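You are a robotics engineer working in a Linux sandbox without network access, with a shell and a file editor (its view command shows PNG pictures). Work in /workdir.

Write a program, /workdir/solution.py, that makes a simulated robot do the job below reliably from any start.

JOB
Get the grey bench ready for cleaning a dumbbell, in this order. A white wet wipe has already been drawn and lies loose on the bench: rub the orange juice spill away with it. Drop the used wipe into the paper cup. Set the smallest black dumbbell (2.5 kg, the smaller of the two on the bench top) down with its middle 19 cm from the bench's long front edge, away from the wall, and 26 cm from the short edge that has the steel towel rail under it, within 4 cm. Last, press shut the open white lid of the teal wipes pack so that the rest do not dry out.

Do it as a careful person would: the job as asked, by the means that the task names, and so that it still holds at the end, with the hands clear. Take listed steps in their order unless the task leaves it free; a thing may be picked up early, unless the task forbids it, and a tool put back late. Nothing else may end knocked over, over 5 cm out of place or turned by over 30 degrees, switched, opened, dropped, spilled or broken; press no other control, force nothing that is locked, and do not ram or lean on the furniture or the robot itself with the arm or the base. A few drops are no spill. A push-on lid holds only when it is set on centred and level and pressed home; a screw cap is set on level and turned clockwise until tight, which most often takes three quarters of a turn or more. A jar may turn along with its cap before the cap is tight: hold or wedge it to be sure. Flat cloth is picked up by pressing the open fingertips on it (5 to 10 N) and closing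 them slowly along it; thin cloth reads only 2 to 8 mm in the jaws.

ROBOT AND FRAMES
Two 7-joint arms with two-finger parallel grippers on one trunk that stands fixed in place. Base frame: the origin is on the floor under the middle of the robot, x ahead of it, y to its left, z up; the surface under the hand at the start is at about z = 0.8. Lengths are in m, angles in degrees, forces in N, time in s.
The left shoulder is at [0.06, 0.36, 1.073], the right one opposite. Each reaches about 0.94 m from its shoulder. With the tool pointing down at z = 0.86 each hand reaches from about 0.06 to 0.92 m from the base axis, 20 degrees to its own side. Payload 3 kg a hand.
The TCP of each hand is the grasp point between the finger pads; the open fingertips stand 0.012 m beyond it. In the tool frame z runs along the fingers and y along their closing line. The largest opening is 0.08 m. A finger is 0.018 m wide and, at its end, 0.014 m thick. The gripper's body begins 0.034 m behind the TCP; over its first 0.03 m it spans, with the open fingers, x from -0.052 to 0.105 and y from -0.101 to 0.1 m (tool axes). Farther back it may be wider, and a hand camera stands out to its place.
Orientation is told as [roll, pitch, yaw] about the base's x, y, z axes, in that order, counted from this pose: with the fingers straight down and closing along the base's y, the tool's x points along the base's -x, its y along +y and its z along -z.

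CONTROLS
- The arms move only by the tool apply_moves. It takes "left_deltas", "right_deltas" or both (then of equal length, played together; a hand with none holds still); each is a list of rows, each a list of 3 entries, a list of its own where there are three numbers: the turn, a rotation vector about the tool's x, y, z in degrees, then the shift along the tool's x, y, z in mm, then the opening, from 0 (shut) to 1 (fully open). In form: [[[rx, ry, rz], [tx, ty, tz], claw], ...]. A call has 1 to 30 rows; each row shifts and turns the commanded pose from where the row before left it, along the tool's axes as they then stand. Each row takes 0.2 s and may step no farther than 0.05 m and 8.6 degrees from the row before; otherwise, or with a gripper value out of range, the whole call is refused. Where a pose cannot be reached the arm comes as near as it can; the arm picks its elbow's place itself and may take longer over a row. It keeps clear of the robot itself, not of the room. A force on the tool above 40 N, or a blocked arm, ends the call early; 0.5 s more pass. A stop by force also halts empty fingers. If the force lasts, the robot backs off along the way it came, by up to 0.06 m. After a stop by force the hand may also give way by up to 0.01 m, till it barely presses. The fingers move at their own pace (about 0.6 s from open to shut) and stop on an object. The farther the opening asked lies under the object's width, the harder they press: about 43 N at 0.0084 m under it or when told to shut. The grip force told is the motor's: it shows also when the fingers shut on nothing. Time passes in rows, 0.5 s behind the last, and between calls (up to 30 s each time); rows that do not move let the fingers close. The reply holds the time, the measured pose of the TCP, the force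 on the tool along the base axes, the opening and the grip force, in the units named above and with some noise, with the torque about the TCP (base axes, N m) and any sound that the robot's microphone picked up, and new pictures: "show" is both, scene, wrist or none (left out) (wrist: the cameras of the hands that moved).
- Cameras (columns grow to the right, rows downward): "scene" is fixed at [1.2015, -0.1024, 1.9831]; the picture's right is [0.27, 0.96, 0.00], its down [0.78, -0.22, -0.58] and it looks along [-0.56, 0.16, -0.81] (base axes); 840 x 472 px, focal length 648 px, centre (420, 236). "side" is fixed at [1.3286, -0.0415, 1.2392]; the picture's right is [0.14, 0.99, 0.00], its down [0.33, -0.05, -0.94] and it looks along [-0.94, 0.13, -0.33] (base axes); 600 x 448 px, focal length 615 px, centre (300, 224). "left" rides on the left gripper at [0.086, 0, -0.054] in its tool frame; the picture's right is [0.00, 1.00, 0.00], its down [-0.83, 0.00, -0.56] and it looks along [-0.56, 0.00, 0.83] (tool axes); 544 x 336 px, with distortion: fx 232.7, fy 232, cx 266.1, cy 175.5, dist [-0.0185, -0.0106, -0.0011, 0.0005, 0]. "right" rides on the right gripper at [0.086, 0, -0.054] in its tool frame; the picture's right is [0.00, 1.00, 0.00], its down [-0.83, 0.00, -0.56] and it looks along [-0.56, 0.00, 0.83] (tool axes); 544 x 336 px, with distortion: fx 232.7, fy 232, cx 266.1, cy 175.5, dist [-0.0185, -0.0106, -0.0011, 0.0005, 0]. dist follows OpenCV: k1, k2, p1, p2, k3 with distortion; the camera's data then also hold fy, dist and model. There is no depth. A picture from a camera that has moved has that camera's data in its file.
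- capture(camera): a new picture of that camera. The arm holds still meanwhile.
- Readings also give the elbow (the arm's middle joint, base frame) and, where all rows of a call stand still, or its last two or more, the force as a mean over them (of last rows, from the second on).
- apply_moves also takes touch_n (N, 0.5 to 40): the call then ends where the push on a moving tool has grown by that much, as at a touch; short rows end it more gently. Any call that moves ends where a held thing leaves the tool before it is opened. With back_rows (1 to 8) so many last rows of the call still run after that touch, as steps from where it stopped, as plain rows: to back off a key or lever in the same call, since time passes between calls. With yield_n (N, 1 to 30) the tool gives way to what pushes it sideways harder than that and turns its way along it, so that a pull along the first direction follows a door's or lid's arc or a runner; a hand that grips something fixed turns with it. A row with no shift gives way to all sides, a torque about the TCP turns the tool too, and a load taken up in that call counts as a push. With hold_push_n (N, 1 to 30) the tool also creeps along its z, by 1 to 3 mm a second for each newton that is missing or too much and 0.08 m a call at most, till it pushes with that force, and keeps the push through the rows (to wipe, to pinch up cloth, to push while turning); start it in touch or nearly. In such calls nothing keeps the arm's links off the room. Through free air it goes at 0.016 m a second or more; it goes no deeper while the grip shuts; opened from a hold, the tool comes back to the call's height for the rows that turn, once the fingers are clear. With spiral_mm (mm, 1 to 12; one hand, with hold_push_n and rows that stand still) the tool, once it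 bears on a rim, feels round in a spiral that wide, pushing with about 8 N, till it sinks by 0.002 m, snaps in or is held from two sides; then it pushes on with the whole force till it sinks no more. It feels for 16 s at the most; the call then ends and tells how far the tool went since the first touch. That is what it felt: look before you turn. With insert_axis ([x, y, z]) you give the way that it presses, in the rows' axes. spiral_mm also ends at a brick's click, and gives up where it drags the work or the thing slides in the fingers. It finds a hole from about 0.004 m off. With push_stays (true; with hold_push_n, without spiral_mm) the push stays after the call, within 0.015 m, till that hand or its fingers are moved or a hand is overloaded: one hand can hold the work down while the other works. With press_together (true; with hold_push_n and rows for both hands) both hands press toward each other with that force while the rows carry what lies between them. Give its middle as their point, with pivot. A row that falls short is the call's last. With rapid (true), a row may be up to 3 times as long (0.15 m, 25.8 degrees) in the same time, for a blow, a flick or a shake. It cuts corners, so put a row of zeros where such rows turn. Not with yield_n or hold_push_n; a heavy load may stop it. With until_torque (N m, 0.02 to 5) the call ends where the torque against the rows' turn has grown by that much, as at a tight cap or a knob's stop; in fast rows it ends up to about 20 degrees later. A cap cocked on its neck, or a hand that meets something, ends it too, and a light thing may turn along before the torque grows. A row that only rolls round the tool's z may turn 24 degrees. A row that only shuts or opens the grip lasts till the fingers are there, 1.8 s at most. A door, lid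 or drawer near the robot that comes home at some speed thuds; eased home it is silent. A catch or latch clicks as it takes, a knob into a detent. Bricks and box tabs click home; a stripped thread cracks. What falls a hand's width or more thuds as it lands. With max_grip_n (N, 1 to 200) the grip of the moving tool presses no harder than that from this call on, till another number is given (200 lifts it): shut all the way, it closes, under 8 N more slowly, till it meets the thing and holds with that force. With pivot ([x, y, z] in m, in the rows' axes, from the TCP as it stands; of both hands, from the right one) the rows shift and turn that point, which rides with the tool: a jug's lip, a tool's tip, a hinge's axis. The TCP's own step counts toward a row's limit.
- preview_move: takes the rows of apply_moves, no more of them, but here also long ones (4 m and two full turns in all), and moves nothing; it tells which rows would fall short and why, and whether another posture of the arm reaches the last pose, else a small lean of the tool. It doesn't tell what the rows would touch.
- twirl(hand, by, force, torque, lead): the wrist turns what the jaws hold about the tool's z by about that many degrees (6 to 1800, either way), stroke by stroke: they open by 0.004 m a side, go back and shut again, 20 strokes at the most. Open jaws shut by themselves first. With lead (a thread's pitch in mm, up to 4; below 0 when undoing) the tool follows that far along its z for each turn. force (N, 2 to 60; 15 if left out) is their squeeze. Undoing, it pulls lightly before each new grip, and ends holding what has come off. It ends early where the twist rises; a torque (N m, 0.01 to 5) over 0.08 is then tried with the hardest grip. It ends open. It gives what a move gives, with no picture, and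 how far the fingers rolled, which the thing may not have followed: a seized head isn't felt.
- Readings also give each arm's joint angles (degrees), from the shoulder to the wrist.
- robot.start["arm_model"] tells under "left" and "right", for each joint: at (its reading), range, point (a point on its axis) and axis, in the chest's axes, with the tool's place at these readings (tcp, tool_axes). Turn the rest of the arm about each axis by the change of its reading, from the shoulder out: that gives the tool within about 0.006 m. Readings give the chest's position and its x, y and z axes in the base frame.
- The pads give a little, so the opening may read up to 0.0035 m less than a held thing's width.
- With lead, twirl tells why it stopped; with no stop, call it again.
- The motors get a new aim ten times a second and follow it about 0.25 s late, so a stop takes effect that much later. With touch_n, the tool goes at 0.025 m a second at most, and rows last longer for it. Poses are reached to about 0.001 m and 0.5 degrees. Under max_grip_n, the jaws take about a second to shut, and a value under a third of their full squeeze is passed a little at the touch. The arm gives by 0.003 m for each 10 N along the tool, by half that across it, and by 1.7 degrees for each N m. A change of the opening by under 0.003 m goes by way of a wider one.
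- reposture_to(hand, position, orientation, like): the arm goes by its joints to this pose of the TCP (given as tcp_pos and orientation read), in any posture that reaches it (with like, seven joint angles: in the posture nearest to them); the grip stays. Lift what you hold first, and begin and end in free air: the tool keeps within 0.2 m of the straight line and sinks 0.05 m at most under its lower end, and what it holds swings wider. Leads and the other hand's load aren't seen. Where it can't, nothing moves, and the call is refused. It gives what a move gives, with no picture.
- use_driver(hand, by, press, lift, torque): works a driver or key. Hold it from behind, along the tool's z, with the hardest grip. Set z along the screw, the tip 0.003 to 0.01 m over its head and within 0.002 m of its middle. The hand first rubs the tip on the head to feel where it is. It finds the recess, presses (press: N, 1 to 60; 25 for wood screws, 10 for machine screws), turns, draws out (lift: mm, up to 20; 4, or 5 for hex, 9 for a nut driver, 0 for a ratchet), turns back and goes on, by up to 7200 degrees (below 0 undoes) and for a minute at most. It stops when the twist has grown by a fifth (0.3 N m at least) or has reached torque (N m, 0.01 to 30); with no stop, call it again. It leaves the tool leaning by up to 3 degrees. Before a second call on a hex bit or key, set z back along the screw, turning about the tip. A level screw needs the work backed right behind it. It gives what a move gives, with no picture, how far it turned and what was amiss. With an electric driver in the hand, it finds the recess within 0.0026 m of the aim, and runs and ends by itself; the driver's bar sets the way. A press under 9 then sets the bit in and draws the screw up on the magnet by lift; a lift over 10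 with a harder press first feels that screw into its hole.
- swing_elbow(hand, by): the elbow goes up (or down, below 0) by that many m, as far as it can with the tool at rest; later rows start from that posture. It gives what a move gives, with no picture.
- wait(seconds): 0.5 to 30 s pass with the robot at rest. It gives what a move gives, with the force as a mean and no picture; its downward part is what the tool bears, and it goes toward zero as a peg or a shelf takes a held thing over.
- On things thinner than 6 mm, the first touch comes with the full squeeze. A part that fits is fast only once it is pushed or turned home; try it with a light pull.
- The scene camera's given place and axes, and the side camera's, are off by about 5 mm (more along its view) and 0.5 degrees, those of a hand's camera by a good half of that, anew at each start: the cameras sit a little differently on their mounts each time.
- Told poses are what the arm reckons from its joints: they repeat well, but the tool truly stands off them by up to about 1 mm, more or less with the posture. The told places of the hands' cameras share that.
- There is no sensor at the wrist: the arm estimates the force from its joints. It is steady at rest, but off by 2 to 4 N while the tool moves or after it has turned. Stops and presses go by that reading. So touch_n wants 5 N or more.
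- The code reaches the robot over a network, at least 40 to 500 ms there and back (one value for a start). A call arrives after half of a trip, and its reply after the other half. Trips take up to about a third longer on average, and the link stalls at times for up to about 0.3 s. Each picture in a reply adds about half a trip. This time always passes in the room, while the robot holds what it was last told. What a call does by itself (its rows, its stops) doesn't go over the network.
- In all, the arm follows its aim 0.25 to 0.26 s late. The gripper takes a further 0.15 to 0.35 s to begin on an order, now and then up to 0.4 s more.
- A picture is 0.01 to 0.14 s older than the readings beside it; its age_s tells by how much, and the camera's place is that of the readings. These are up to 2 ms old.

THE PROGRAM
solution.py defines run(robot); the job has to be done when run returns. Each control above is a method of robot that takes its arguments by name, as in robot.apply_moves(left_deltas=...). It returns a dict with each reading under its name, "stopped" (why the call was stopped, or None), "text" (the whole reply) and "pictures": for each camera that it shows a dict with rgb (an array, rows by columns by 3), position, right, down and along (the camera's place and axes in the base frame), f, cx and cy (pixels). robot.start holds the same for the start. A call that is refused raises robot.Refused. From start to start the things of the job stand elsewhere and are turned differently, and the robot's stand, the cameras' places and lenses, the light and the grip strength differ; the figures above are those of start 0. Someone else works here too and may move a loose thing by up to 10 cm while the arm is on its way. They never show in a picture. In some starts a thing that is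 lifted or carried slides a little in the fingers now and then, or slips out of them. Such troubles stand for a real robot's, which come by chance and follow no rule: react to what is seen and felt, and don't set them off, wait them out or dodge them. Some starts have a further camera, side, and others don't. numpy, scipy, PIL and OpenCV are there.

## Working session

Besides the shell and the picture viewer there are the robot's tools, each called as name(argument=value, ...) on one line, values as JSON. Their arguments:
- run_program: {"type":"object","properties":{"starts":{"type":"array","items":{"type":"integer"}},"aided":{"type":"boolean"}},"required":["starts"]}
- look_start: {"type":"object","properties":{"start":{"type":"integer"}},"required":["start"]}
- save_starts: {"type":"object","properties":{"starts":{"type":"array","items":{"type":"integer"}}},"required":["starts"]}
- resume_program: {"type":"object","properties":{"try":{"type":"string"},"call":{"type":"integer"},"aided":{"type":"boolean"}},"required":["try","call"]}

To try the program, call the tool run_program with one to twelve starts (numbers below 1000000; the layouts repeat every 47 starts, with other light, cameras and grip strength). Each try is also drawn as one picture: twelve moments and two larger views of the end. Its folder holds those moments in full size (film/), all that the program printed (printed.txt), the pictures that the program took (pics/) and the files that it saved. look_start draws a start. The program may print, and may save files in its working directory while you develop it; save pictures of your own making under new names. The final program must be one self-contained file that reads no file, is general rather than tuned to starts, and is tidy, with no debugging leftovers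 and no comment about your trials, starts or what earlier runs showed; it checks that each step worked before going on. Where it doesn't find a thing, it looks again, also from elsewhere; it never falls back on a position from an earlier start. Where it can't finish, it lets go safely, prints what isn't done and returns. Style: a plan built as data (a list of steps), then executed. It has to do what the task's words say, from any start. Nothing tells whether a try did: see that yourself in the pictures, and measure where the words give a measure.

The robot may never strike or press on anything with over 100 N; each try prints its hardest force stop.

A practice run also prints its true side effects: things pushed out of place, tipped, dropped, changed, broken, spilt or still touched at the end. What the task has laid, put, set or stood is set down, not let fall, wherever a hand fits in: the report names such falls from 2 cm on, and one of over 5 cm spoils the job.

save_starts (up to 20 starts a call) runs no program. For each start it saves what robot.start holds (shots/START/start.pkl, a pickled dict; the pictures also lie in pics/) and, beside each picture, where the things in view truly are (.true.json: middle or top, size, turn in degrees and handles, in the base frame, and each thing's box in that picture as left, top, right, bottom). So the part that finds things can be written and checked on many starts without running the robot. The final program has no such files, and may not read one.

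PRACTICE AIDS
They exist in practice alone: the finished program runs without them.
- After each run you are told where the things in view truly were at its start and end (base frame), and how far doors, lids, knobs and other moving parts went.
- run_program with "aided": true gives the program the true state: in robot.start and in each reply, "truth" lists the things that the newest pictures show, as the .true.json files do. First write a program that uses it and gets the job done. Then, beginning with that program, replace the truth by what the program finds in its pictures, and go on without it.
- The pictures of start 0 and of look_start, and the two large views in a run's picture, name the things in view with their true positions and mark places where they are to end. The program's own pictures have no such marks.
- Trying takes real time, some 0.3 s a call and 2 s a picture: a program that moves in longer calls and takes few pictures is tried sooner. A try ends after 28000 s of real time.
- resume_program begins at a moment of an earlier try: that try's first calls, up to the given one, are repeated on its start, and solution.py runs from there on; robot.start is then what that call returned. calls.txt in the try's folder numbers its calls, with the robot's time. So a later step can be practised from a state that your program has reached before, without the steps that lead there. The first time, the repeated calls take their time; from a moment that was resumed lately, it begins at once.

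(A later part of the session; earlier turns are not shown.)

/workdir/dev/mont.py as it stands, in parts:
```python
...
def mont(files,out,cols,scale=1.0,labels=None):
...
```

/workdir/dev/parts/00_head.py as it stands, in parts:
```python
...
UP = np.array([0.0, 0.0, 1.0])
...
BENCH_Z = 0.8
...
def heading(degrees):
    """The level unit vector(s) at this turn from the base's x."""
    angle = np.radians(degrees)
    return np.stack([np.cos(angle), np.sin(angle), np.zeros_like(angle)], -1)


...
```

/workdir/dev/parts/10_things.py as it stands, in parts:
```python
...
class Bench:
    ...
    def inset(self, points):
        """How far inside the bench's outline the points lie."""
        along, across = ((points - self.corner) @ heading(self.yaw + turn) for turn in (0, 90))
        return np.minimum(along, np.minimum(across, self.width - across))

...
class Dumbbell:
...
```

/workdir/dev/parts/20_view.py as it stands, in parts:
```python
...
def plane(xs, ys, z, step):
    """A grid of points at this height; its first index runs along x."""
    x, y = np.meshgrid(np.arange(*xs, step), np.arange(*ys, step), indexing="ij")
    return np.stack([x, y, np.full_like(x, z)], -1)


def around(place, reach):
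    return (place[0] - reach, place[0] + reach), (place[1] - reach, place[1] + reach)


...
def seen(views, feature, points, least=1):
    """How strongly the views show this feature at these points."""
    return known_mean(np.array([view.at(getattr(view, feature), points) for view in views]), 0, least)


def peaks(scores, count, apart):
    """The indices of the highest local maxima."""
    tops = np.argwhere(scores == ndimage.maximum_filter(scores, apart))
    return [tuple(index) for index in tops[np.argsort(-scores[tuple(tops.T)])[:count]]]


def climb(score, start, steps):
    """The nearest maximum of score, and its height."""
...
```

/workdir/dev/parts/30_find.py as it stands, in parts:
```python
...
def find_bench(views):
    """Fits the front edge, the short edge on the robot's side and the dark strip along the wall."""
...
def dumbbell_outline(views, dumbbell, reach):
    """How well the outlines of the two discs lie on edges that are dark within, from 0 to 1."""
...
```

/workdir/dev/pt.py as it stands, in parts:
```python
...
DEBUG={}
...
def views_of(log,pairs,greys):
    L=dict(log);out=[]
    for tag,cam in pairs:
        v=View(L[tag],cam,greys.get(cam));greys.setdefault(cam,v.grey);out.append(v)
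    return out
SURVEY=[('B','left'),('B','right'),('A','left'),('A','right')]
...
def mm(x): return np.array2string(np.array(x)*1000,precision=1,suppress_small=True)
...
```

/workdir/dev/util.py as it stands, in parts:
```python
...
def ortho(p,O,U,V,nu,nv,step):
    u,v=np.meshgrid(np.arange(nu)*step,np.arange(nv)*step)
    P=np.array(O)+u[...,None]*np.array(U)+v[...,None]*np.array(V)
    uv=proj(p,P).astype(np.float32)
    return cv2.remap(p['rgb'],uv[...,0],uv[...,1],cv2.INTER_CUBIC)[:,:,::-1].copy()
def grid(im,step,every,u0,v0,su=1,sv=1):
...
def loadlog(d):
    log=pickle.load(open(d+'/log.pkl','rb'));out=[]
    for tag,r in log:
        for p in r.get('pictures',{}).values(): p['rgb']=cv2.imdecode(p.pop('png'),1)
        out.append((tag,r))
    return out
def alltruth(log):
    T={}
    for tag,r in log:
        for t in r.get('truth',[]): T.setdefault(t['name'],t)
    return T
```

```bash
cd /workdir; cat dev/parts/10_things.py dev/parts/20_view.py
```

```text
# The things on the bench. Each knows how far a point is from it, so that the hands can be kept off it.

def cylinder_distance(points, middle, axis, radius, half_length):
    offset = points - middle
    along = offset @ axis
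    across = np.sqrt(np.maximum((offset ** 2).sum(-1) - along ** 2, 0)) - radius
    along = np.abs(along) - half_length
    return np.hypot(np.maximum(across, 0), np.maximum(along, 0)) + np.minimum(np.maximum(across, along), 0)


def box_distance(points, middle, axes, halves):
    beyond = np.abs((points - middle) @ np.transpose(axes)) - halves
    return np.linalg.norm(np.maximum(beyond, 0), axis=-1) + np.minimum(beyond.max(-1), 0)


@dataclass
class Bench:
    corner: np.ndarray  # where the long front edge meets the short edge with the rail
    yaw: float  # of the long edge
    width: float  # from the front edge to the wall

    def place(self, from_rail_edge, from_front_edge):
        return self.corner + from_rail_edge * heading(self.yaw) + from_front_edge * heading(self.yaw + 90)

    def inset(self, points):
        """How far inside the bench's outline the points lie."""
        along, across = ((points - self.corner) @ heading(self.yaw + turn) for turn in (0, 90))
        return np.minimum(along, np.minimum(across, self.width - across))

    def distance(self, points):
        """To the wall."""
        return self.width - (points - self.corner) @ heading(self.yaw + 90)


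@dataclass
class Upright:
    """A round thing that stands on the bench, given by the middle of its top."""
    top: np.ndarray
    radius: float

    def distance(self, points):
        half = (self.top[2] - BENCH_Z) / 2
        return cylinder_distance(points, self.top - half * UP, UP, self.radius, half)


@dataclass
class Dumbbell:
    middle: np.ndarray
    yaw: float  # of the handle
    RADIUS, INNER, OUTER, HANDLE = 0.054, 0.069, 0.0905, 0.018

    def discs(self):
        return [self.middle + side * (self.INNER + self.OUTER) / 2 * heading(self.yaw) for side in (-1, 1)]

    def distance(self, points):
        axis = heading(self.yaw)
        parts = [cylinder_distance(points, disc, axis, self.RADIUS, (self.OUTER - self.INNER) / 2)
                 for disc in self.discs()]
        return np.minimum.reduce(parts + [cylinder_distance(points, self.middle, axis, self.HANDLE, self.INNER)])


@dataclass
class Pack:
    middle: np.ndarray  # of the white frame on its top
    yaw: float  # from the middle toward the hinge
    lid_angle: float
    HEIGHT, HALF_LENGTH, HALF_WIDTH = 0.05, 0.112, 0.057
    FRAME_HALF_LENGTH, HINGE, LID, LID_WITH_TAB = 0.057, 0.037, 0.070, 0.082

    def point(self, along, back, up=0.0):
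        along, back, up = (np.asarray(part, float)[..., None] for part in (along, back, up))
        return self.middle + along * heading(self.yaw - 90) + back * heading(self.yaw) + up * UP

    def on_lid(self, along, out, angle):
        """A point that lies this far out from the hinge on the lid, were the lid open by this angle."""
        return self.point(along, self.HINGE - out * np.cos(np.radians(angle)), out * np.sin(np.radians(angle)))

    def distance(self, points):
        along = heading(self.yaw - 90)
        body = box_distance(points, self.point(0, 0, -self.HEIGHT / 2), [along, heading(self.yaw), UP],
                            [self.HALF_LENGTH, self.HALF_WIDTH, self.HEIGHT / 2])
        out = self.on_lid(0, 1, self.lid_angle) - self.on_lid(0, 0, 0)
        lid = box_distance(points, self.on_lid(0, self.LID_WITH_TAB / 2, self.lid_angle),
                           [along, out, np.cross(along, out)], [self.FRAME_HALF_LENGTH, self.LID_WITH_TAB / 2, 0.006])
        return np.minimum(body, lid)


@dataclass
class Patch:
    """Something flat or soft, given by the points of the bench that it covers."""
    points: np.ndarray

    @property
    def middle(self):
        return self.points.mean(0)

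    def span(self, yaw):
        """How far it reaches from its middle, backward and forward along this heading."""
        return np.percentile((self.points - self.middle) @ heading(yaw), [0.5, 99.5])


CUP_HEIGHT, CUP_RADIUS = 0.112, 0.0445
JUG_HEIGHT, JUG_RADIUS, JUG_HANDLE = 0.145, 0.059, 0.088


# Pictures.

WORK_AREA = ((0.15, 1.0), (-0.4, 0.7))


def plane(xs, ys, z, step):
    """A grid of points at this height; its first index runs along x."""
    x, y = np.meshgrid(np.arange(*xs, step), np.arange(*ys, step), indexing="ij")
    return np.stack([x, y, np.full_like(x, z)], -1)


def around(place, reach):
    return (place[0] - reach, place[0] + reach), (place[1] - reach, place[1] + reach)


def corners(xs, ys, zs):
    return np.array(list(itertools.product(xs, ys, zs)), float)


def ramp(values, low, high):
    return np.clip((values - low) / (high - low), 0, 1)


class View:
    """One picture, with its colours set so that the bench is a grey of 1, and with the robot's own parts left out."""

    def __init__(self, reply, camera, grey=None):
        picture = reply["pictures"][camera]
        self.place = np.array(picture["position"], float)
        self.axes = np.array([picture["right"], picture["down"], picture["along"]], float)
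        self.focal = np.array([picture["f"], picture.get("fy", picture["f"])])
        self.centre = np.array([picture["cx"], picture["cy"]])
        self.distortion = picture.get("dist", np.zeros(5))
        rgb = np.asarray(picture["rgb"], np.float32)
        self.usable = np.ones(rgb.shape[:2], np.uint8)
        for side in SHOULDERS:
            self._hide_arm(reply, side, fingers_only=side == camera)
        if grey is None:
            colours = self.at(rgb, plane((0.4, 0.9), (-0.1, 0.45), BENCH_Z, 0.01)).reshape(-1, 3)
            grey = np.nanmedian(colours, 0) if np.isfinite(colours).any() else np.median(rgb, (0, 1))
        self.grey = grey
        rgb = (rgb / grey).astype(np.float32)
        self.light = np.log(rgb.mean(-1) + 0.08) - np.float32(np.log(1.08))
        hue, saturation, value = cv2.split(cv2.cvtColor(cv2.GaussianBlur(rgb, (0, 0), 0.6), cv2.COLOR_RGB2HSV))
        coloured = ramp(saturation, 0.22, 0.45) * ramp(value, 0.2, 0.35)

        def hued(middle, width):
            return coloured * ramp(np.abs((hue - middle + 180) % 360 - 180), width + 8, width)

        self.orange, self.teal = hued(28, 10), hued(183, 14)
        self.gaudy = np.maximum.reduce([hued(358, 8), hued(125, 25), hued(220, 12)]) * ramp(saturation, 0.4, 0.5)
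        self.dark = ramp(self.light, -0.65, -1.05) * (1 - coloured)
        self.plain = 1 - coloured

    def _hide_arm(self, reply, side, fingers_only):
        hand = read_pose(reply, side, 0)
        axes, gap = tool_axes(hand), reply[side + "_width"] / 2
        for sign in (-1, 1):
            tip = corners([-0.012, 0.012], sign * np.array([gap - 0.002, gap + 0.017]), [0.015])
            root = corners([-0.014, 0.014], sign * np.array([gap - 0.002, gap + 0.03]), [-0.04])
            self.hide(hand[:3] + np.vstack([tip, root]) @ axes.T)
        if not fingers_only:
            self.hide(hand[:3] + corners([-0.055, 0.12], [-0.11, 0.11], [-0.03, -0.16]) @ axes.T)
            joints = [hand[:3] - 0.16 * axes[:, 2], hand[:3] - 0.25 * axes[:, 2], reply[side + "_elbow"],
                      SHOULDERS[side], SHOULDERS[side] - 0.3 * UP]
            for start, end in zip(joints, joints[1:]):
                for point in np.linspace(start, end, 6):
                    self.hide(point + corners(*[[-0.075, 0.075]] * 3))

    def hide(self, points):
        """Leaves out what lies behind the solid that these points span."""
        ahead = points[(points - self.place) @ self.axes[2] > 0.01]
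        if len(ahead) > 2:
            outline = cv2.convexHull(np.clip(self.pixels(ahead), -5000, 5000).astype(np.int32))
            cv2.fillConvexPoly(self.usable, outline, 0)

    def pixels(self, points):
        x, y, depth = np.moveaxis((points - self.place) @ self.axes.T, -1, 0)
        x, y = x / np.maximum(depth, 1e-6), y / np.maximum(depth, 1e-6)
        k1, k2, p1, p2, k3 = self.distortion
        square = np.minimum(x * x + y * y, 2.5)
        radial = 1 + square * (k1 + square * (k2 + square * k3))
        bent = np.stack([x * radial + p2 * square, y * radial + p1 * square], -1)
        bent += np.stack([x, y], -1) * np.clip(2 * (p1 * y + p2 * x), -0.02, 0.02)[..., None]
        return bent * self.focal + self.centre

    def at_pixels(self, image, pixels):
        """The image's values there, or NaN where the picture shows nothing of use."""
        count = pixels.size // 2
        padded = np.full((-(-count // 1024) * 1024, 2), -9, np.float32)
        padded[:count] = np.clip(pixels.reshape(-1, 2), -9, 5000)
        padded = padded.reshape(-1, 1024, 2)
        values = cv2.remap(image.astype(np.float32, copy=False), padded, None, cv2.INTER_LINEAR,
                           borderMode=cv2.BORDER_REPLICATE)
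        values[cv2.remap(self.usable, padded, None, cv2.INTER_NEAREST) == 0] = np.nan
        return values.reshape((-1,) + image.shape[2:])[:count].reshape(pixels.shape[:-1] + image.shape[2:])

    def at(self, image, points):
        return self.at_pixels(image, self.pixels(points))


def known_mean(values, axis=None, least=1):
    """The mean of the values that are known, or 0 where there are none; fewer than `least` count for less."""
    return np.nansum(values, axis) / np.maximum(np.isfinite(values).sum(axis), least)


def seen(views, feature, points, least=1):
    """How strongly the views show this feature at these points."""
    return known_mean(np.array([view.at(getattr(view, feature), points) for view in views]), 0, least)


def peaks(scores, count, apart):
    """The indices of the highest local maxima."""
    tops = np.argwhere(scores == ndimage.maximum_filter(scores, apart))
    return [tuple(index) for index in tops[np.argsort(-scores[tuple(tops.T)])[:count]]]


def climb(score, start, steps):
    """The nearest maximum of score, and its height."""
    start = np.array(start, float)
    found = optimize.minimize(lambda shift: -score(start + shift * steps), np.zeros(len(start)), method="Nelder-Mead",
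                              options={"initial_simplex": np.vstack([np.zeros(len(start)), np.eye(len(start))]),
                                       "xatol": 0.03, "fatol": 1e-3, "maxfev": 120})
    return start + found.x * steps, -found.fun
```

```bash
cd /workdir; cat dev/parts/30_find.py; cat dev/pt.py; cat dev/t3.py; cat dev/util.py; cat dev/e5.py
```

```text
# Finding things. Each finder gives None where the views do not show its thing beyond doubt.

def find_bench(views):
    """Fits the front edge, the short edge on the robot's side and the dark strip along the wall."""
    step, pivot = 0.002, np.array([0.5, 0.0, BENCH_Z])

    def brightening(yaw, along, across):
        """For each line across this heading, how evenly the picture gets lighter over it, near it and farther off."""
        points = pivot + along[:, None, None] * heading(yaw) + across[None, :, None] * heading(yaw + 90)
        gains = []
        for view in views:
            light = view.at(view.light, points)
            both = []
            for width in (3, 15):
                smooth = cv2.filter2D(light, -1, np.r_[-np.ones(width), 0, np.ones(width)][:, None] / width)
                both.append(np.clip(smooth, -0.4, 0.4))
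            gains.append(np.where(both[0] * both[1] > 0, np.sign(both[0]) * np.minimum(*np.abs(both)), 0 * both[0]))
        return known_mean(np.array(gains), (0, 2), least=len(across) // 2)

    def crest(profile, offsets):
        best = int(np.argmax(profile))
        near = slice(max(best - 3, 0), best + 4)
        return np.average(offsets[near], weights=np.maximum(profile[near] - profile[best] / 2, 1e-9)), profile[best]

    def edges(yaw):
        ys, xs = np.arange(-0.4, 0.1, step), np.arange(-0.35, 0.1, step)
        front, front_score = crest(brightening(yaw + 90, ys, -np.arange(-0.1, 0.35, 0.006)), ys)
        short, short_score = crest(brightening(yaw, xs, front + np.arange(0.01, 0.5, 0.006)), xs)
        return short, front, short_score, front_score

    yaw = max(np.arange(-12.0, 12.1, 1.5), key=lambda turn: sum(edges(turn)[2:]))
    yaw = max(yaw + np.arange(-0.75, 0.8, 0.25), key=lambda turn: sum(edges(turn)[2:]))
    short, front, short_score, front_score = edges(yaw)
    ys = front + np.arange(0.5, 1.0, step)
    back, back_score = crest(-brightening(yaw + 90, ys, -short - np.arange(0.02, 0.5, 0.006)), ys)
    DEBUG["bench"] = short_score, front_score, back_score
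    if min(short_score, front_score, back_score) < 0.08:
        return None
    return Bench(pivot + short * heading(yaw) + front * heading(yaw + 90), yaw, back - front)


def dumbbell_outline(views, dumbbell, reach):
    """How well the outlines of the two discs lie on edges that are dark within, from 0 to 1."""
    turns = np.radians(np.arange(0, 360, 7.5))[:, None]
    ring = np.cos(turns) * heading(dumbbell.yaw + 90) + np.sin(turns) * UP
    half = (dumbbell.OUTER - dumbbell.INNER) / 2
    profile = [(-half, -0.003), (0.003 - half, 0), (half - 0.003, 0), (half, -0.003)]
    shape = np.vstack([ring * (dumbbell.RADIUS + bevel) + along * heading(dumbbell.yaw) for along, bevel in profile])
    gains = []
    for view, disc in itertools.product(views, dumbbell.discs()):
        hull = cv2.convexHull(np.clip(view.pixels(disc + shape), -3000, 3000).astype(np.float32))[:, 0]
        hull = np.vstack([hull, hull[:1]])
        run = np.r_[0, np.cumsum(np.linalg.norm(np.diff(hull, axis=0), axis=1))]
        marks = np.linspace(0, run[-1], 48, endpoint=False)
        outline = np.stack([np.interp(marks, run, hull[:, i]) for i in (0, 1)], -1)
        out = (np.roll(outline, -1, 0) - np.roll(outline, 1, 0))[:, ::-1] * [1, -1]
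        out /= np.maximum(np.linalg.norm(out, axis=1, keepdims=True), 1e-9)
        size = max(reach * view.focal[0] / np.linalg.norm(disc - view.place), 1.5)
        light = view.at_pixels(view.light, outline + size * np.array([-1, -0.6, -0.2, 0.2, 0.6, 1])[:, None, None] * out)
        shade = np.exp(np.minimum(light, 0))
        gains.append(np.clip(shade[3:].mean(0) - shade[:3].mean(0), -0.1, 0.6) * (light[0] < -0.6))
    return known_mean(np.array(gains), least=70) / 0.6


def find_dumbbell(views, bench, area=WORK_AREA):
    """Looks for two black discs of the small dumbbell's size with a bright handle between them."""
    step, yaws = 0.008, np.arange(0, 180, 6.0)
    grid = plane(*area, BENCH_Z + Dumbbell.RADIUS, step)
    disc = np.mean([seen(views, "dark", grid + lift * UP) for lift in (-0.04, -0.028, 0.028, 0.038, 0.048)], 0)
    disc *= bench.inset(grid) > -0.01
    bright = 1 - seen(views, "dark", grid + 0.01 * UP)

    def shifted(image, yaw, by):
        return ndimage.shift(image, -by * heading(yaw)[:2] / step, order=1)

    apart = (Dumbbell.INNER + Dumbbell.OUTER) / 2
    scores = np.array([shifted(disc, yaw, apart) * shifted(disc, yaw, -apart)
                       * np.mean([shifted(bright, yaw, by) for by in (-0.03, 0, 0.03)], 0) for yaw in yaws])

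    def built(numbers):
        return Dumbbell(np.array([numbers[0], numbers[1], grid[0, 0, 2]]), numbers[2])

    fits = [climb(lambda numbers: dumbbell_outline(views, built(numbers), 0.012), [*grid[i, j, :2], yaws[turn]],
                  np.array([0.006, 0.006, 5])) for turn, i, j in peaks(scores, 3, 5) if scores[turn, i, j] > 0.15]
    if not fits:
        return None
    numbers, score = climb(lambda numbers: dumbbell_outline(views, built(numbers), 0.003),
                           max(fits, key=lambda fit: fit[1])[0], np.array([0.002, 0.002, 1.5]))
    DEBUG["dumbbell"] = score, scores.max()
    return built(numbers) if score > 0.2 else None


def ring_scores(views, area, z, radius, contrast, step=0.002):
    """For each point of a grid at this height, how much of a ring of this radius is lighter than what is just outside."""
    margin = radius + 0.01
    grid = plane(*[(low - margin, high + margin) for low, high in area], z, step)
    total, count = np.zeros(grid.shape[:2], np.float32), np.zeros(grid.shape[:2], np.float32)
    for view in views:
        light = view.at(view.light, grid)
        for out in heading(np.arange(0, 360, 10.0))[:, 1::-1] / step:
            inner, outer = (cv2.warpAffine(light, np.c_[np.eye(2), -by * out], light.shape[::-1], borderValue=np.nan)
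                            for by in (radius - 0.0015, radius + 0.003))
            gain = np.clip((inner - outer) / contrast, -1, 1)
            total += np.nan_to_num(gain)
            count += np.isfinite(gain)
    return grid, total / np.maximum(count, 27 * min(len(views), 2))


def rim_fit(views, top, radius, contrast):
    """Moves the middle of a light rim onto the pictures' rim, and tells how much of it is there."""
    out = heading(np.arange(0, 360, 5.0))

    def score(middle):
        rings = np.array([*middle, top[2]]) + (radius + np.array([-0.002, -0.001, 0.001, 0.0025]))[:, None, None] * out
        light = np.array([view.at(view.light, rings) for view in views])
        return known_mean(np.tanh((light[:, :2].mean(1) - light[:, 2:].mean(1)) / contrast), least=40)

    middle, best = climb(score, top[:2], np.array([0.0015, 0.0015]))
    return np.array([*middle, top[2]]), best


def find_cup(views, bench, area=WORK_AREA):
    """Looks for the white rim of the paper cup, at the cup's height."""
    grid, scores = ring_scores(views, area, BENCH_Z + CUP_HEIGHT, CUP_RADIUS, 0.2)
    scores *= bench.inset(grid) > 0.02
    top, score = max((rim_fit(views, grid[index], CUP_RADIUS, 0.15) for index in peaks(scores, 3, 9)),
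                     key=lambda fit: fit[1])
    DEBUG["cup"] = score, [scores[i] for i in peaks(scores, 3, 9)]
    return Upright(top, CUP_RADIUS) if score > 0.5 else None


def find_jug(views, bench):
    """Looks for the faint rim of the clear jug. Gives the jug and its handle."""
    grid, scores = ring_scores(views, WORK_AREA, BENCH_Z + JUG_HEIGHT, JUG_RADIUS + 0.001, 0.03)
    scores *= bench.inset(grid) > 0.03
    DEBUG["jug"] = [(grid[i][:2], scores[i]) for i in peaks(scores, 3, 15)]


import sys,time,glob; sys.path.insert(0,'dev')
from util import *
src=''.join(open(f).read() for f in sorted(glob.glob('dev/parts/[0-3]*.py')))
DEBUG={}
exec(src)
def views_of(log,pairs,greys):
    L=dict(log);out=[]
    for tag,cam in pairs:
        v=View(L[tag],cam,greys.get(cam));greys.setdefault(cam,v.grey);out.append(v)
    return out
SURVEY=[('B','left'),('B','right'),('A','left'),('A','right')]
def f3(x): return np.array2string(np.array(x,float),precision=2,suppress_small=True)
def mm(x): return np.array2string(np.array(x)*1000,precision=1,suppress_small=True)
def timed(f,*a,**k):
    t=time.process_time();r=f(*a,**k);DEBUG['t']=round(time.process_time()-t,1);return r
exec(open('dev/pt.py').read())
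for d in sorted(glob.glob('runs/007_*')):
    log=loadlog(d);T=alltruth(log);g={};V=views_of(log,SURVEY,g)
    b=T['cleaning bench top']['top'];o=np.array([b[0]-.7,b[1]-.38,.8])
    B=timed(find_bench,V);print(d,'bench',mm(B.corner-o),B.yaw,round(B.width,3),f3(DEBUG['bench']),DEBUG['t'])
    t=T['short two and a half kilo dumbbell']
    for nm,vs,area in(('survey',V,WORK_AREA),('high',views_of(log,[('high1','right')],g),around(t['centre'],0.25)),('low',views_of(log,[('low1','right')],g),around(t['centre'],0.15))):
        D=timed(find_dumbbell,vs,B,area);print('   db',nm,D and (mm(D.middle-t['centre']),round((D.yaw-t['yaw'])%180-90,1)),f3(DEBUG['dumbbell']),DEBUG['t'])
    t=T['paper cup']
    for nm,vs,area in(('survey',V,WORK_AREA),('high',views_of(log,[('high1','left')],g),around(t['centre'],0.15))):
        C=timed(find_cup,vs,B,area);print('   cup',nm,C and mm((C.top-t['centre'])[:2]),f3(DEBUG['cup'][0]),f3(DEBUG['cup'][1]),DEBUG['t'])
    timed(find_jug,V,B);print('   jug',[(mm(p-np.array(T['measuring jug']['centre'][:2])),round(float(s),2)) for p,s in DEBUG['jug']])
import json,pickle,glob,os,numpy as np,cv2
from scipy.spatial.transform import Rotation as Rot
np.set_printoptions(precision=4,suppress=True,linewidth=200)
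R0=np.diag([-1.,1,-1])
def toolR(o): return Rot.from_euler('xyz',o,degrees=True).as_matrix()@R0
def start(s): return pickle.load(open(f'/workdir/shots/{s}/start.pkl','rb'))
def truth(s):
    T={}
    for f in glob.glob(f'/workdir/shots/{s}/pics/*.true.json'):
        for t in json.load(open(f))['things']: T[t['name']]=t
    return T
def loadpic(f):
    p=json.load(open(f[:-4]+'.json')); p['rgb']=cv2.imread(f)[:,:,::-1].copy(); return p
def proj(p,P):
    d=np.asarray(P,float)-p['position']
    x=d@np.array(p['right']);y=d@np.array(p['down']);z=d@np.array(p['along'])
    x=x/z;y=y/z
    if 'dist' in p:
        k1,k2,p1,p2,k3=p['dist'];r=x*x+y*y;k=1+k1*r+k2*r*r+k3*r**3
        x,y=x*k+2*p1*x*y+p2*(r+2*x*x),y*k+p1*(r+2*y*y)+2*p2*x*y
    return np.stack([p['f']*x+p['cx'],p.get('fy',p['f'])*y+p['cy']],-1)
def ray(p,uv):
    uv=np.atleast_2d(np.array(uv,float))
    K=np.array([[p['f'],0,p['cx']],[0,p.get('fy',p['f']),p['cy']],[0,0,1]])
    n=cv2.undistortPoints(uv[:,None],K,np.array(p.get('dist',[0]*5),float))[:,0]
    return n[:,:1]*p['right']+n[:,1:]*p['down']+np.array(p['along'])
def onplane(p,uv,n,p0):
    d=ray(p,uv);t=((np.array(p0)-p['position'])@n)/(d@n);return p['position']+d*t[:,None]
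def ortho(p,O,U,V,nu,nv,step):
    u,v=np.meshgrid(np.arange(nu)*step,np.arange(nv)*step)
    P=np.array(O)+u[...,None]*np.array(U)+v[...,None]*np.array(V)
    uv=proj(p,P).astype(np.float32)
    return cv2.remap(p['rgb'],uv[...,0],uv[...,1],cv2.INTER_CUBIC)[:,:,::-1].copy()
def grid(im,step,every,u0,v0,su=1,sv=1):
    n=int(round(every/step))
    ov=im.copy()
    for i in range(0,im.shape[1],n): cv2.line(ov,(i,0),(i,im.shape[0]),(0,255,0),1)
    for j in range(0,im.shape[0],n): cv2.line(ov,(0,j),(im.shape[1],j),(0,255,0),1)
    im=cv2.addWeighted(im,.75,ov,.25,0)
    for i in range(0,im.shape[1],n): cv2.putText(im,'%d'%round(1000*(u0+su*i*step)),(i+1,im.shape[0]-4),0,.35,(0,255,255),1)
    for j in range(0,im.shape[0],n): cv2.putText(im,'%d'%round(1000*(v0+sv*j*step)),(1,j+10),0,.35,(0,255,255),1)
    return im
def loadlog(d):
    log=pickle.load(open(d+'/log.pkl','rb'));out=[]
    for tag,r in log:
        for p in r.get('pictures',{}).values(): p['rgb']=cv2.imdecode(p.pop('png'),1)
        out.append((tag,r))
    return out
def alltruth(log):
    T={}
    for tag,r in log:
        for t in r.get('truth',[]): T.setdefault(t['name'],t)
    return T
import pickle
def run(robot):
    log=[]
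    def keep(tag,r):
        log.append((tag,{k:v for k,v in r.items() if k not in('text',)}))
        T={t['name']:t for t in r.get('truth',[])}
        print(tag,r['time'],r['stopped'],{n[:9]:t['centre'] for n,t in T.items() if any(k in n for k in('drawn','cup','two and','wipes pack'))})
        return T
    aim={s:read_pose(robot.start,s,0) for s in SHOULDERS}
    def go(tag,show='wrist',**to):
        paths={s:between(aim[s],to[s],0.045) for s in to};n=max(map(len,paths.values()))
        rows={s+'_deltas':rows_through(aim[s],list(np.linspace(aim[s],to[s],n+1)[1:]),1.0) for s in to}
        r=robot.apply_moves(show=show,**rows)
        for s in to:
            m=read_pose(r,s,to[s][3]); e=np.abs(m-to[s])
            aim[s]=to[s] if e[:3].max()<0.0025 and e[3:].max()<1.5 else m
            if aim[s] is m: print('   off',s,np.round(m-to[s],4))
        return keep(tag,r)
    T=keep('start',robot.start)
    T.update(go('A',right=eye_at([0.40,-0.12,1.22],0,28),left=eye_at([0.42,0.30,1.26],0,24),show='both'))
    T.update(go('B',right=pose([0.62,-0.10,1.14],30),left=pose([0.60,0.30,1.17])))
    w=np.array(T['drawn wet wipe']['centre']);d=T['short two and a half kilo dumbbell'];c=np.array(T['paper cup']['centre']);k=np.array(T['wipes pack']['centre'])
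    yaw=(d['yaw']+90+40)%180-40
    T.update(go('high1',right=pitched(np.array(d['centre'])+[0,0,0.17],yaw,9),left=pitched([c[0]-0.01,c[1],1.11],0,-12)))
    T.update(go('low1',right=pitched(np.array(d['centre'])+[0,0,0.075],yaw,9)))
    T.update(go('up',right=pitched(np.array(d['centre'])+[0,0,0.25],yaw,9),show='none'))
    T.update(go('pack',right=pose([0.45,-0.38,1.15]),left=pose([k[0],k[1],1.08],80),show='wrist'))
    T.update(go('wipe high',left=pose([w[0]-0.02,w[1]+0.01,1.0],-20,(-5,3))))
    T.update(go('wipe low',left=pose([w[0],w[1],0.885],-20)))
    p=robot.preview_move(left_deltas=[[[0,0,0],[0,0,-50],1]]);print({a:b for a,b in p.items() if a!='pictures'} if isinstance(p,dict) else p)
    for tag,r in log:
        for p in r.get('pictures',{}).values(): p['png']=cv2.imencode('.png',p.pop('rgb'))[1]
    pickle.dump(log,open('log.pkl','wb'))
```

```bash
cd /workdir; ls runs/007_start1 runs/007_start1/pics; cat dev/mont.py; nproc; free -g; python3 dev/t3.py
```

```text
runs/007_start1:
calls.txt
film
film.png
log.pkl
pics
printed.txt
solution.py

runs/007_start1/pics:
000_left.json
000_left.png
000_right.json
000_right.png
000_scene.json
000_scene.png
000_side.json
000_side.png
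001_left.json
001_left.png
001_right.json
001_right.png
001_scene.json
001_scene.png
002_left.json
002_left.png
002_right.json
002_right.png
003_left.json
003_left.png
003_right.json
003_right.png
004_right.json
004_right.png
007_left.json
007_left.png
007_right.json
007_right.png
008_left.json
008_left.png
010_left.json
010_left.png
import sys,cv2,numpy as np
def mont(files,out,cols,scale=1.0,labels=None):
    ims=[cv2.imread(f) if isinstance(f,str) else f for f in files]
    h=max(i.shape[0] for i in ims); w=max(i.shape[1] for i in ims)
    rows=(len(ims)+cols-1)//cols
    M=np.zeros((rows*h,cols*w,3),np.uint8)
    for k,i in enumerate(ims):
        i=i.copy()
        lab=labels[k] if labels else (files[k][-34:] if isinstance(files[k],str) else str(k))
        cv2.putText(i,lab,(4,14),0,0.45,(0,255,255),1)
        M[k//cols*h:k//cols*h+i.shape[0],k%cols*w:k%cols*w+i.shape[1]]=i
    if scale!=1: M=cv2.resize(M,None,fx=scale,fy=scale,interpolation=cv2.INTER_AREA if scale<1 else cv2.INTER_CUBIC)
    cv2.imwrite(out,M)
if __name__=='__main__':
    mont(sys.argv[4:],sys.argv[1],int(sys.argv[2]),float(sys.argv[3]))
2
               total        used        free      shared  buff/cache   available
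Mem:               3           0           3           0           0           3
Swap:              0           0           0
runs/007_start1 bench [-0.8 -0.2  0. ] 0.0 0.766 [0.31 0.27 0.23] 0.2
   db survey ('[-2.  -0.6  0. ]', np.float64(1.4)) [0.33 0.99] 0.5
   db high ('[-15.8  75.1   0. ]', np.float64(-12.4)) [0.23 1.  ] 0.1
   db low ('[ 0.5 -0.1  0. ]', np.float64(0.8)) [0.56 0.99] 0.1
   cup survey None 0.47 [0.54 0.53 0.47] 0.7
   cup high [-3.5 -2.5] 0.73 [0.77 0.47 0.42] 0.0
   jug [('[ -14. -135.]', 0.57), ('[ 520. -227.]', 0.56), ('[462. -85.]', 0.55)]
runs/007_start12 bench [ 2.9 -2.6  0. ] 0.25 0.764 [0.29 0.32 0.27] 0.3
   db survey ('[ 1.1 -0.6  0. ]', np.float64(-0.4)) [0.32 0.99] 0.5
   db high ('[0.8 3.3 0. ]', np.float64(-0.2)) [0.65 1.  ] 0.1
   db low ('[0.5 3.5 0. ]', np.float64(-0.0)) [0.63 1.  ] 0.1
   cup survey [-2.  -1.5] 0.53 [0.65 0.63 0.43] 0.7
   cup high [-2.3 -5. ] 0.91 [0.94 0.44 0.39] 0.0
   jug [('[ -34. -275.]', 0.54), ('[546. -91.]', 0.49), ('[ 400. -129.]', 0.48)]
runs/007_start15 bench [4.4 3.9 0. ] 0.0 0.754 [0.34 0.25 0.22] 0.3
   db survey ('[0.2 3.  0. ]', np.float64(0.1)) [0.38 0.8 ] 0.5
   db high ('[-3.6  2.7  0. ]', np.float64(-0.1)) [0.69 1.  ] 0.2
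   db low ('[-3.5  3.   0. ]', np.float64(-0.2)) [0.75 0.99] 0.1
   cup survey [ 1.3 -2.7] 0.56 [0.62 0.51 0.49] 0.7
   cup high [ 6.3 -5.4] 0.78 [0.75 0.52 0.45] 0.0
   jug [('[ 354. -303.]', 0.63), ('[546. -73.]', 0.62), ('[ 536. -231.]', 0.56)]
runs/007_start18 bench [1.  0.2 0. ] 0.0 0.761 [0.24 0.27 0.27] 0.2
   db survey ('[-0.3 -1.4  0. ]', np.float64(0.8)) [0.38 0.98] 0.4
   db high ('[-0.6  1.3  0. ]', np.float64(0.9)) [0.61 1.  ] 0.2
   db low ('[-1.1  2.1  0. ]', np.float64(0.7)) [0.63 0.97] 0.1
   cup survey [ 0.8 -4.6] 0.8 [0.84 0.5  0.47] 0.6
   cup high [ 2.9 -3.1] 0.76 [0.76 0.56 0.46] 0.0
   jug [('[108. -93.]', 0.61), ('[ 46. -63.]', 0.52), ('[ 538. -283.]', 0.49)]
runs/007_start19 bench [-2.6  6.5  0. ] -0.75 0.758 [0.31 0.27 0.27] 0.2
   db survey ('[ 1.3 -6.3  0. ]', np.float64(0.1)) [0.36 0.96] 0.5
   db high ('[1.6 1.4 0. ]', np.float64(-0.5)) [0.31 1.  ] 0.1
   db low ('[0.7 4.  0. ]', np.float64(0.3)) [0.35 0.98] 0.1
   cup survey None 0.4 [0.43 0.43 0.4 ] 0.6
   cup high [ 0.8 -2.9] 0.76 [0.76 0.43 0.41] 0.0
   jug [('[548. -95.]', 0.58), ('[ 530. -221.]', 0.58), ('[ 526. -245.]', 0.57)]
runs/007_start54 bench [0.5 0.2 0. ] 0.25 0.765 [0.25 0.18 0.31] 0.3
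   db survey ('[-1.1 -1.6  0. ]', np.float64(1.7)) [0.28 0.91] 0.5
   db high ('[0.5 1.7 0. ]', np.float64(0.3)) [0.55 1.  ] 0.1
   db low ('[-0.7  2.2  0. ]', np.float64(0.5)) [0.55 1.  ] 0.1
   cup survey [-5.5 -0.2] 0.9 [0.96 0.47 0.4 ] 0.6
   cup high [-2.9 -0. ] 0.93 [0.94 0.46 0.4 ] 0.0
   jug [('[460. -83.]', 0.58), ('[254. -51.]', 0.57), ('[516. -73.]', 0.55)]
runs/007_start56 bench [ 2.7 -5.8  0. ] 0.75 0.764 [0.22 0.27 0.3 ] 0.2
   db survey ('[-0.7 -2.   0. ]', np.float64(0.6)) [0.34 0.82] 0.4
   db high ('[ 1.6 -0.5  0. ]', np.float64(0.0)) [0.57 0.99] 0.1
   db low ('[1.9 0.1 0. ]', np.float64(0.3)) [0.63 0.97] 0.1
   cup survey [-2.  -3.2] 0.63 [0.73 0.53 0.48] 0.6
   cup high [ 1.3 -3.9] 0.76 [0.75 0.51 0.5 ] 0.0
   jug [('[538. -69.]', 0.6), ('[ 348. -215.]', 0.56), ('[ 380. -371.]', 0.56)]
runs/007_start8 bench [-3.9 -0.   0. ] 0.25 0.764 [0.23 0.25 0.25] 0.2
   db survey ('[-5.7  0.2  0. ]', np.float64(0.3)) [0.49 0.88] 0.5
   db high ('[-2.6 -3.3  0. ]', np.float64(0.6)) [0.74 1.  ] 0.1
   db low ('[-2.8 -2.4  0. ]', np.float64(0.3)) [0.71 0.97] 0.2
   cup survey [-3.7 -3.2] 0.85 [0.89 0.44 0.43] 0.6
   cup high [-1.4 -2.2] 0.89 [0.82 0.52 0.5 ] 0.0
   jug [('[458. -93.]', 0.53), ('[  16. -583.]', 0.51), ('[440. -97.]', 0.51)]
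```

View /workdir/start0/pics/000_scene.png

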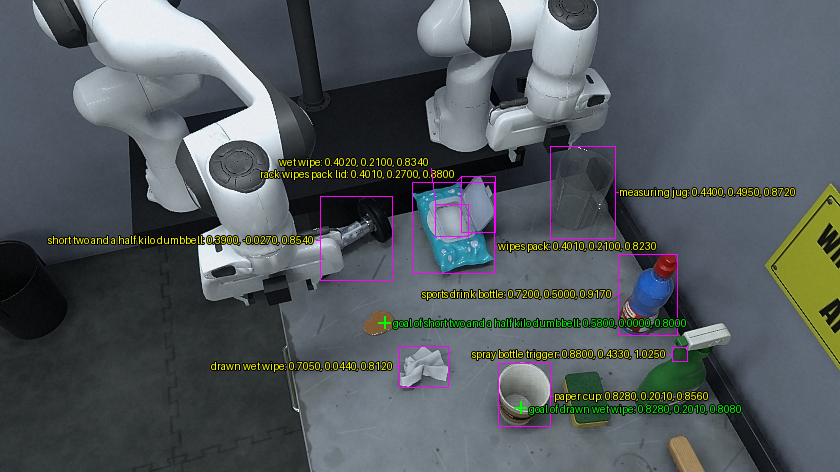

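```bash
cd /workdir; mkdir -p view; for s in 1 19; do python3 dev/mont.py view/s$s.png 3 1.0 runs/007_start$s/pics/00{1,2,3}_{left,right}.png runs/007_start$s/pics/007_left.png runs/007_start$s/pics/008_left.png runs/007_start$s/pics/010_left.png; done
```

```text
[ WARN:0@0.048] global loadsave.cpp:275 findDecoder imread_('runs/007_start19/pics/008_left.png'): can't open/read file: check file path/integrity
Traceback (most recent call last):
  File "/workdir/dev/mont.py", line 15, in <module>
    mont(sys.argv[4:],sys.argv[1],int(sys.argv[2]),float(sys.argv[3]))
    ~~~~^^^^^^^^^^^^^^^^^^^^^^^^^^^^^^^^^^^^^^^^^^^^^^^^^^^^^^^^^^^^^^
  File "/workdir/dev/mont.py", line 4, in mont
    h=max(i.shape[0] for i in ims); w=max(i.shape[1] for i in ims)
  File "/workdir/dev/mont.py", line 4, in <genexpr>
    h=max(i.shape[0] for i in ims); w=max(i.shape[1] for i in ims)
          ^^^^^^^
AttributeError: 'NoneType' object has no attribute 'shape'
```

View /workdir/view/s1.png

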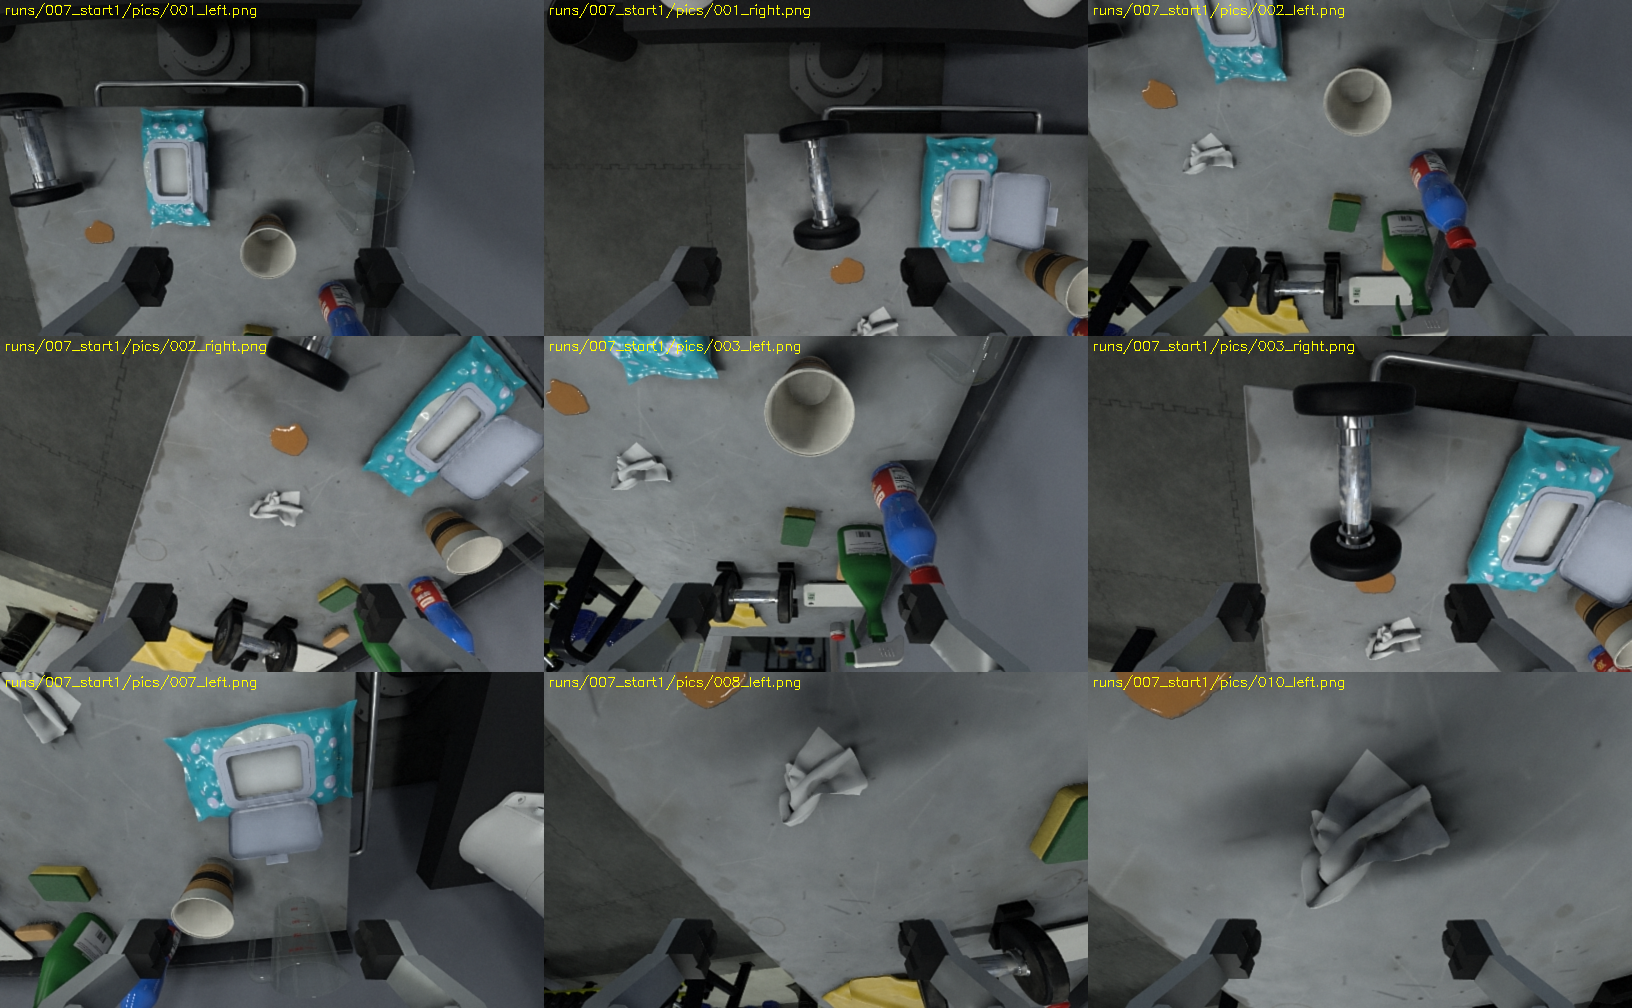

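View /workdir/view/s19.png

```text
The path /workdir/view/s19.png does not exist. Please provide a valid path.
```

```bash
cd /workdir; cat > dev/t4.py <<'EOF'
exec(open('dev/pt.py').read())
d='runs/007_start1'
log=loadlog(d);T=alltruth(log);g={};V=views_of(log,SURVEY,g)
B=find_bench(V)
t=T['short two and a half kilo dumbbell'];print(t)
views=views_of(log,[('high1','right')],g);area=around(t['centre'],0.25);bench=B
step, yaws = 0.008, np.arange(0, 180, 6.0)
grid_ = plane(*area, BENCH_Z + Dumbbell.RADIUS, step)
disc = np.mean([seen(views, "dark", grid_ + lift * UP) for lift in (-0.04, -0.028, 0.028, 0.038, 0.048)], 0)
disc *= bench.inset(grid_) > -0.01
bright = 1 - seen(views, "dark", grid_ + 0.01 * UP)
def shifted(image, yaw, by):
    return ndimage.shift(image, -by * heading(yaw)[:2] / step, order=1)
apart = (Dumbbell.INNER + Dumbbell.OUTER) / 2
scores = np.array([shifted(disc, yaw, apart) * shifted(disc, yaw, -apart)
                   * np.mean([shifted(bright, yaw, by) for by in (-0.03, 0, 0.03)], 0) for yaw in yaws])
for turn,i,j in peaks(scores,8,5):
    built=lambda n: Dumbbell(np.array([n[0],n[1],.854]),n[2])
    f=climb(lambda numbers: dumbbell_outline(views, built(numbers), 0.012), [*grid_[i, j, :2], yaws[turn]],np.array([0.006, 0.006, 5]))
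    print(mm(grid_[i,j]-t['centre']),yaws[turn],scores[turn,i,j],mm(f[0][:2]-t['centre'][:2]),f[0][2],f[1])
print(dumbbell_outline(views,Dumbbell(np.array(t['centre']),t['yaw']+90),0.012))
cv2.imwrite('view/a.png',np.hstack([cv2.resize((x*255).astype(np.uint8),(500,500),interpolation=0) for x in (disc,bright,scores.max(0))]))
EOF
python3 dev/t4.py
```

```text
{'name': 'short two and a half kilo dumbbell', 'centre': [0.451, -0.105, 0.854], 'size': [0.108, 0.181, 0.108], 'yaw': 97.0, 'tilt': 0, 'foot_top_z': [0.8, 0.908]}
[-10.  62.   0.] 168.0 1.0 [-15.3  71.8] 175.466215844644 0.3521066126616105
[-10.  54.   0.] 174.0 1.0 [-13.7  71.2] 176.13227272569813 0.349229735769195
[-10.  78.   0.] 156.0 1.0 [-13.7  76.7] 175.95667795645602 0.34859695714035316
[-10.  70.   0.] 162.0 1.0 [-15.3  72.3] 175.6935411167236 0.3537391830276657
[-10.  46.   0.] 0.0 1.0 [-12.9  50.8] 4.4948398919753085 0.2401412088811184
[-2. -2.  0.] 30.0 0.9943822296353373 [1. 0.] 7.667621669481626 0.6453185611300998
[ -2. -10.   0.] 174.0 0.9939608783371621 [ 0.9 -0. ] 187.66443000854957 0.646076930893792
[-2. -2.  0.] 0.0 0.9933055020868778 [ 0.7 -0.1] 7.6191994912184215 0.6452969047758315
0.6328221162160238
```

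View /workdir/view/a.png

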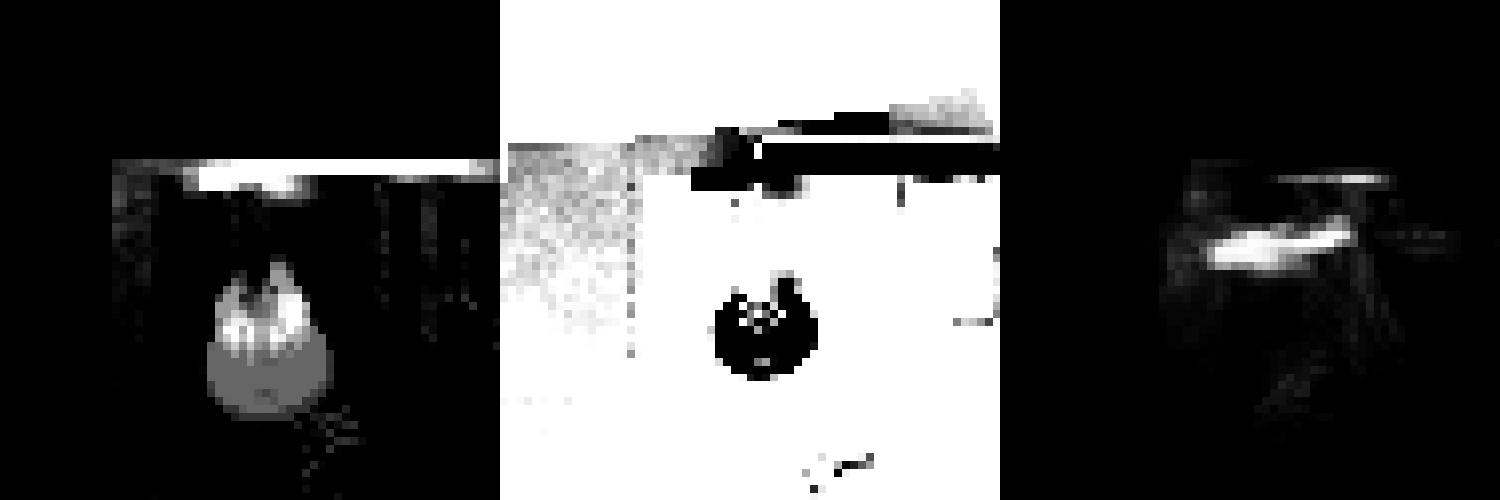

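```bash
cd /workdir; python3 - <<'EOF'
import re
p='dev/parts/30_find.py';s=open(p).read()
old=s[s.index('    fits = [climb(lambda numbers: dumbbell_outline(views, built(numbers), 0.012)'):s.index('    DEBUG["dumbbell"]')]
new='''    def roughly(numbers):
        return dumbbell_outline(views, built(numbers), 0.012)

    guesses = [[*grid[i, j, :2], yaws[turn]] for turn, i, j in peaks(scores, 80, 3) if scores[turn, i, j] > 0.15]
    if not guesses:
        return None
    fits = [climb(roughly, guess, np.array([0.006, 0.006, 5])) for guess in sorted(guesses, key=roughly)[-3:]]
    numbers, score = climb(lambda numbers: dumbbell_outline(views, built(numbers), 0.003),
                           max(fits, key=lambda fit: fit[1])[0], np.array([0.002, 0.002, 1.5]))
'''
s=s.replace(old,new);open(p,'w').write(s)
EOF
python3 dev/t3.py | grep db
cat > dev/t4.py <<'EOF'
exec(open('dev/pt.py').read())
from mont import mont
ims=[];lab=[]
for d in sorted(glob.glob('runs/007_*')):
    log=loadlog(d);T=alltruth(log);L=dict(log)
    j=np.array(T['measuring jug']['centre']);
    for tag,cam in (('A','left'),('A','scene'),('start','left')):
        p=L[tag]['pictures'][cam]
        im=ortho(p,[j[0]-.12,j[1]-.12,.945],[0,1,0],[1,0,0],200,200,.0012)
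        im=np.clip((im.astype(float)-30)*2,0,255).astype(np.uint8)
        ims.append(im);lab.append(d[-4:]+tag+cam)
mont(ims,'view/a.png',6,1.25,lab)
EOF
python3 dev/t4.py
```

```text
   db survey ('[-2.  -0.6  0. ]', np.float64(1.4)) [0.33 0.99] 0.6
   db high ('[0.7 0.7 0. ]', np.float64(0.6)) [0.57 1.  ] 0.1
   db low ('[ 0.4 -0.1  0. ]', np.float64(0.8)) [0.56 0.99] 0.1
   db survey ('[ 1.3 -0.6  0. ]', np.float64(-0.2)) [0.32 0.99] 0.5
   db high ('[0.7 3.3 0. ]', np.float64(-0.1)) [0.65 1.  ] 0.1
   db low ('[0.5 3.4 0. ]', np.float64(-0.1)) [0.63 1.  ] 0.1
   db survey ('[0.4 2.9 0. ]', np.float64(0.1)) [0.38 0.8 ] 0.6
   db high ('[-3.6  2.7  0. ]', np.float64(-0.1)) [0.69 1.  ] 0.1
   db low ('[-3.5  3.   0. ]', np.float64(-0.2)) [0.75 0.99] 0.1
   db survey ('[-0.3 -1.4  0. ]', np.float64(1.0)) [0.38 0.98] 0.5
   db high ('[-0.6  1.3  0. ]', np.float64(0.9)) [0.61 1.  ] 0.1
   db low ('[-1.1  2.1  0. ]', np.float64(0.7)) [0.63 0.97] 0.1
   db survey ('[ 1.2 -6.   0. ]', np.float64(0.1)) [0.36 0.96] 0.6
   db high ('[0.8 3.1 0. ]', np.float64(0.6)) [0.33 1.  ] 0.1
   db low ('[1.1 4.  0. ]', np.float64(0.2)) [0.35 0.98] 0.1
   db survey ('[-1.1 -1.6  0. ]', np.float64(1.7)) [0.28 0.91] 0.6
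   db high ('[0.5 1.7 0. ]', np.float64(0.4)) [0.55 1.  ] 0.1
   db low ('[-0.8  2.2  0. ]', np.float64(0.4)) [0.55 1.  ] 0.2
   db survey ('[-0.7 -2.   0. ]', np.float64(0.6)) [0.34 0.82] 0.5
   db high ('[ 1.6 -0.5  0. ]', np.float64(-0.0)) [0.57 0.99] 0.1
   db low ('[1.6 0.4 0. ]', np.float64(-0.0)) [0.63 0.97] 0.1
   db survey ('[-5.7  0.2  0. ]', np.float64(0.3)) [0.49 0.88] 0.6
   db high ('[-2.6 -3.3  0. ]', np.float64(0.6)) [0.74 1.  ] 0.2
   db low ('[-2.8 -2.5  0. ]', np.float64(0.3)) [0.71 0.97] 0.2
```

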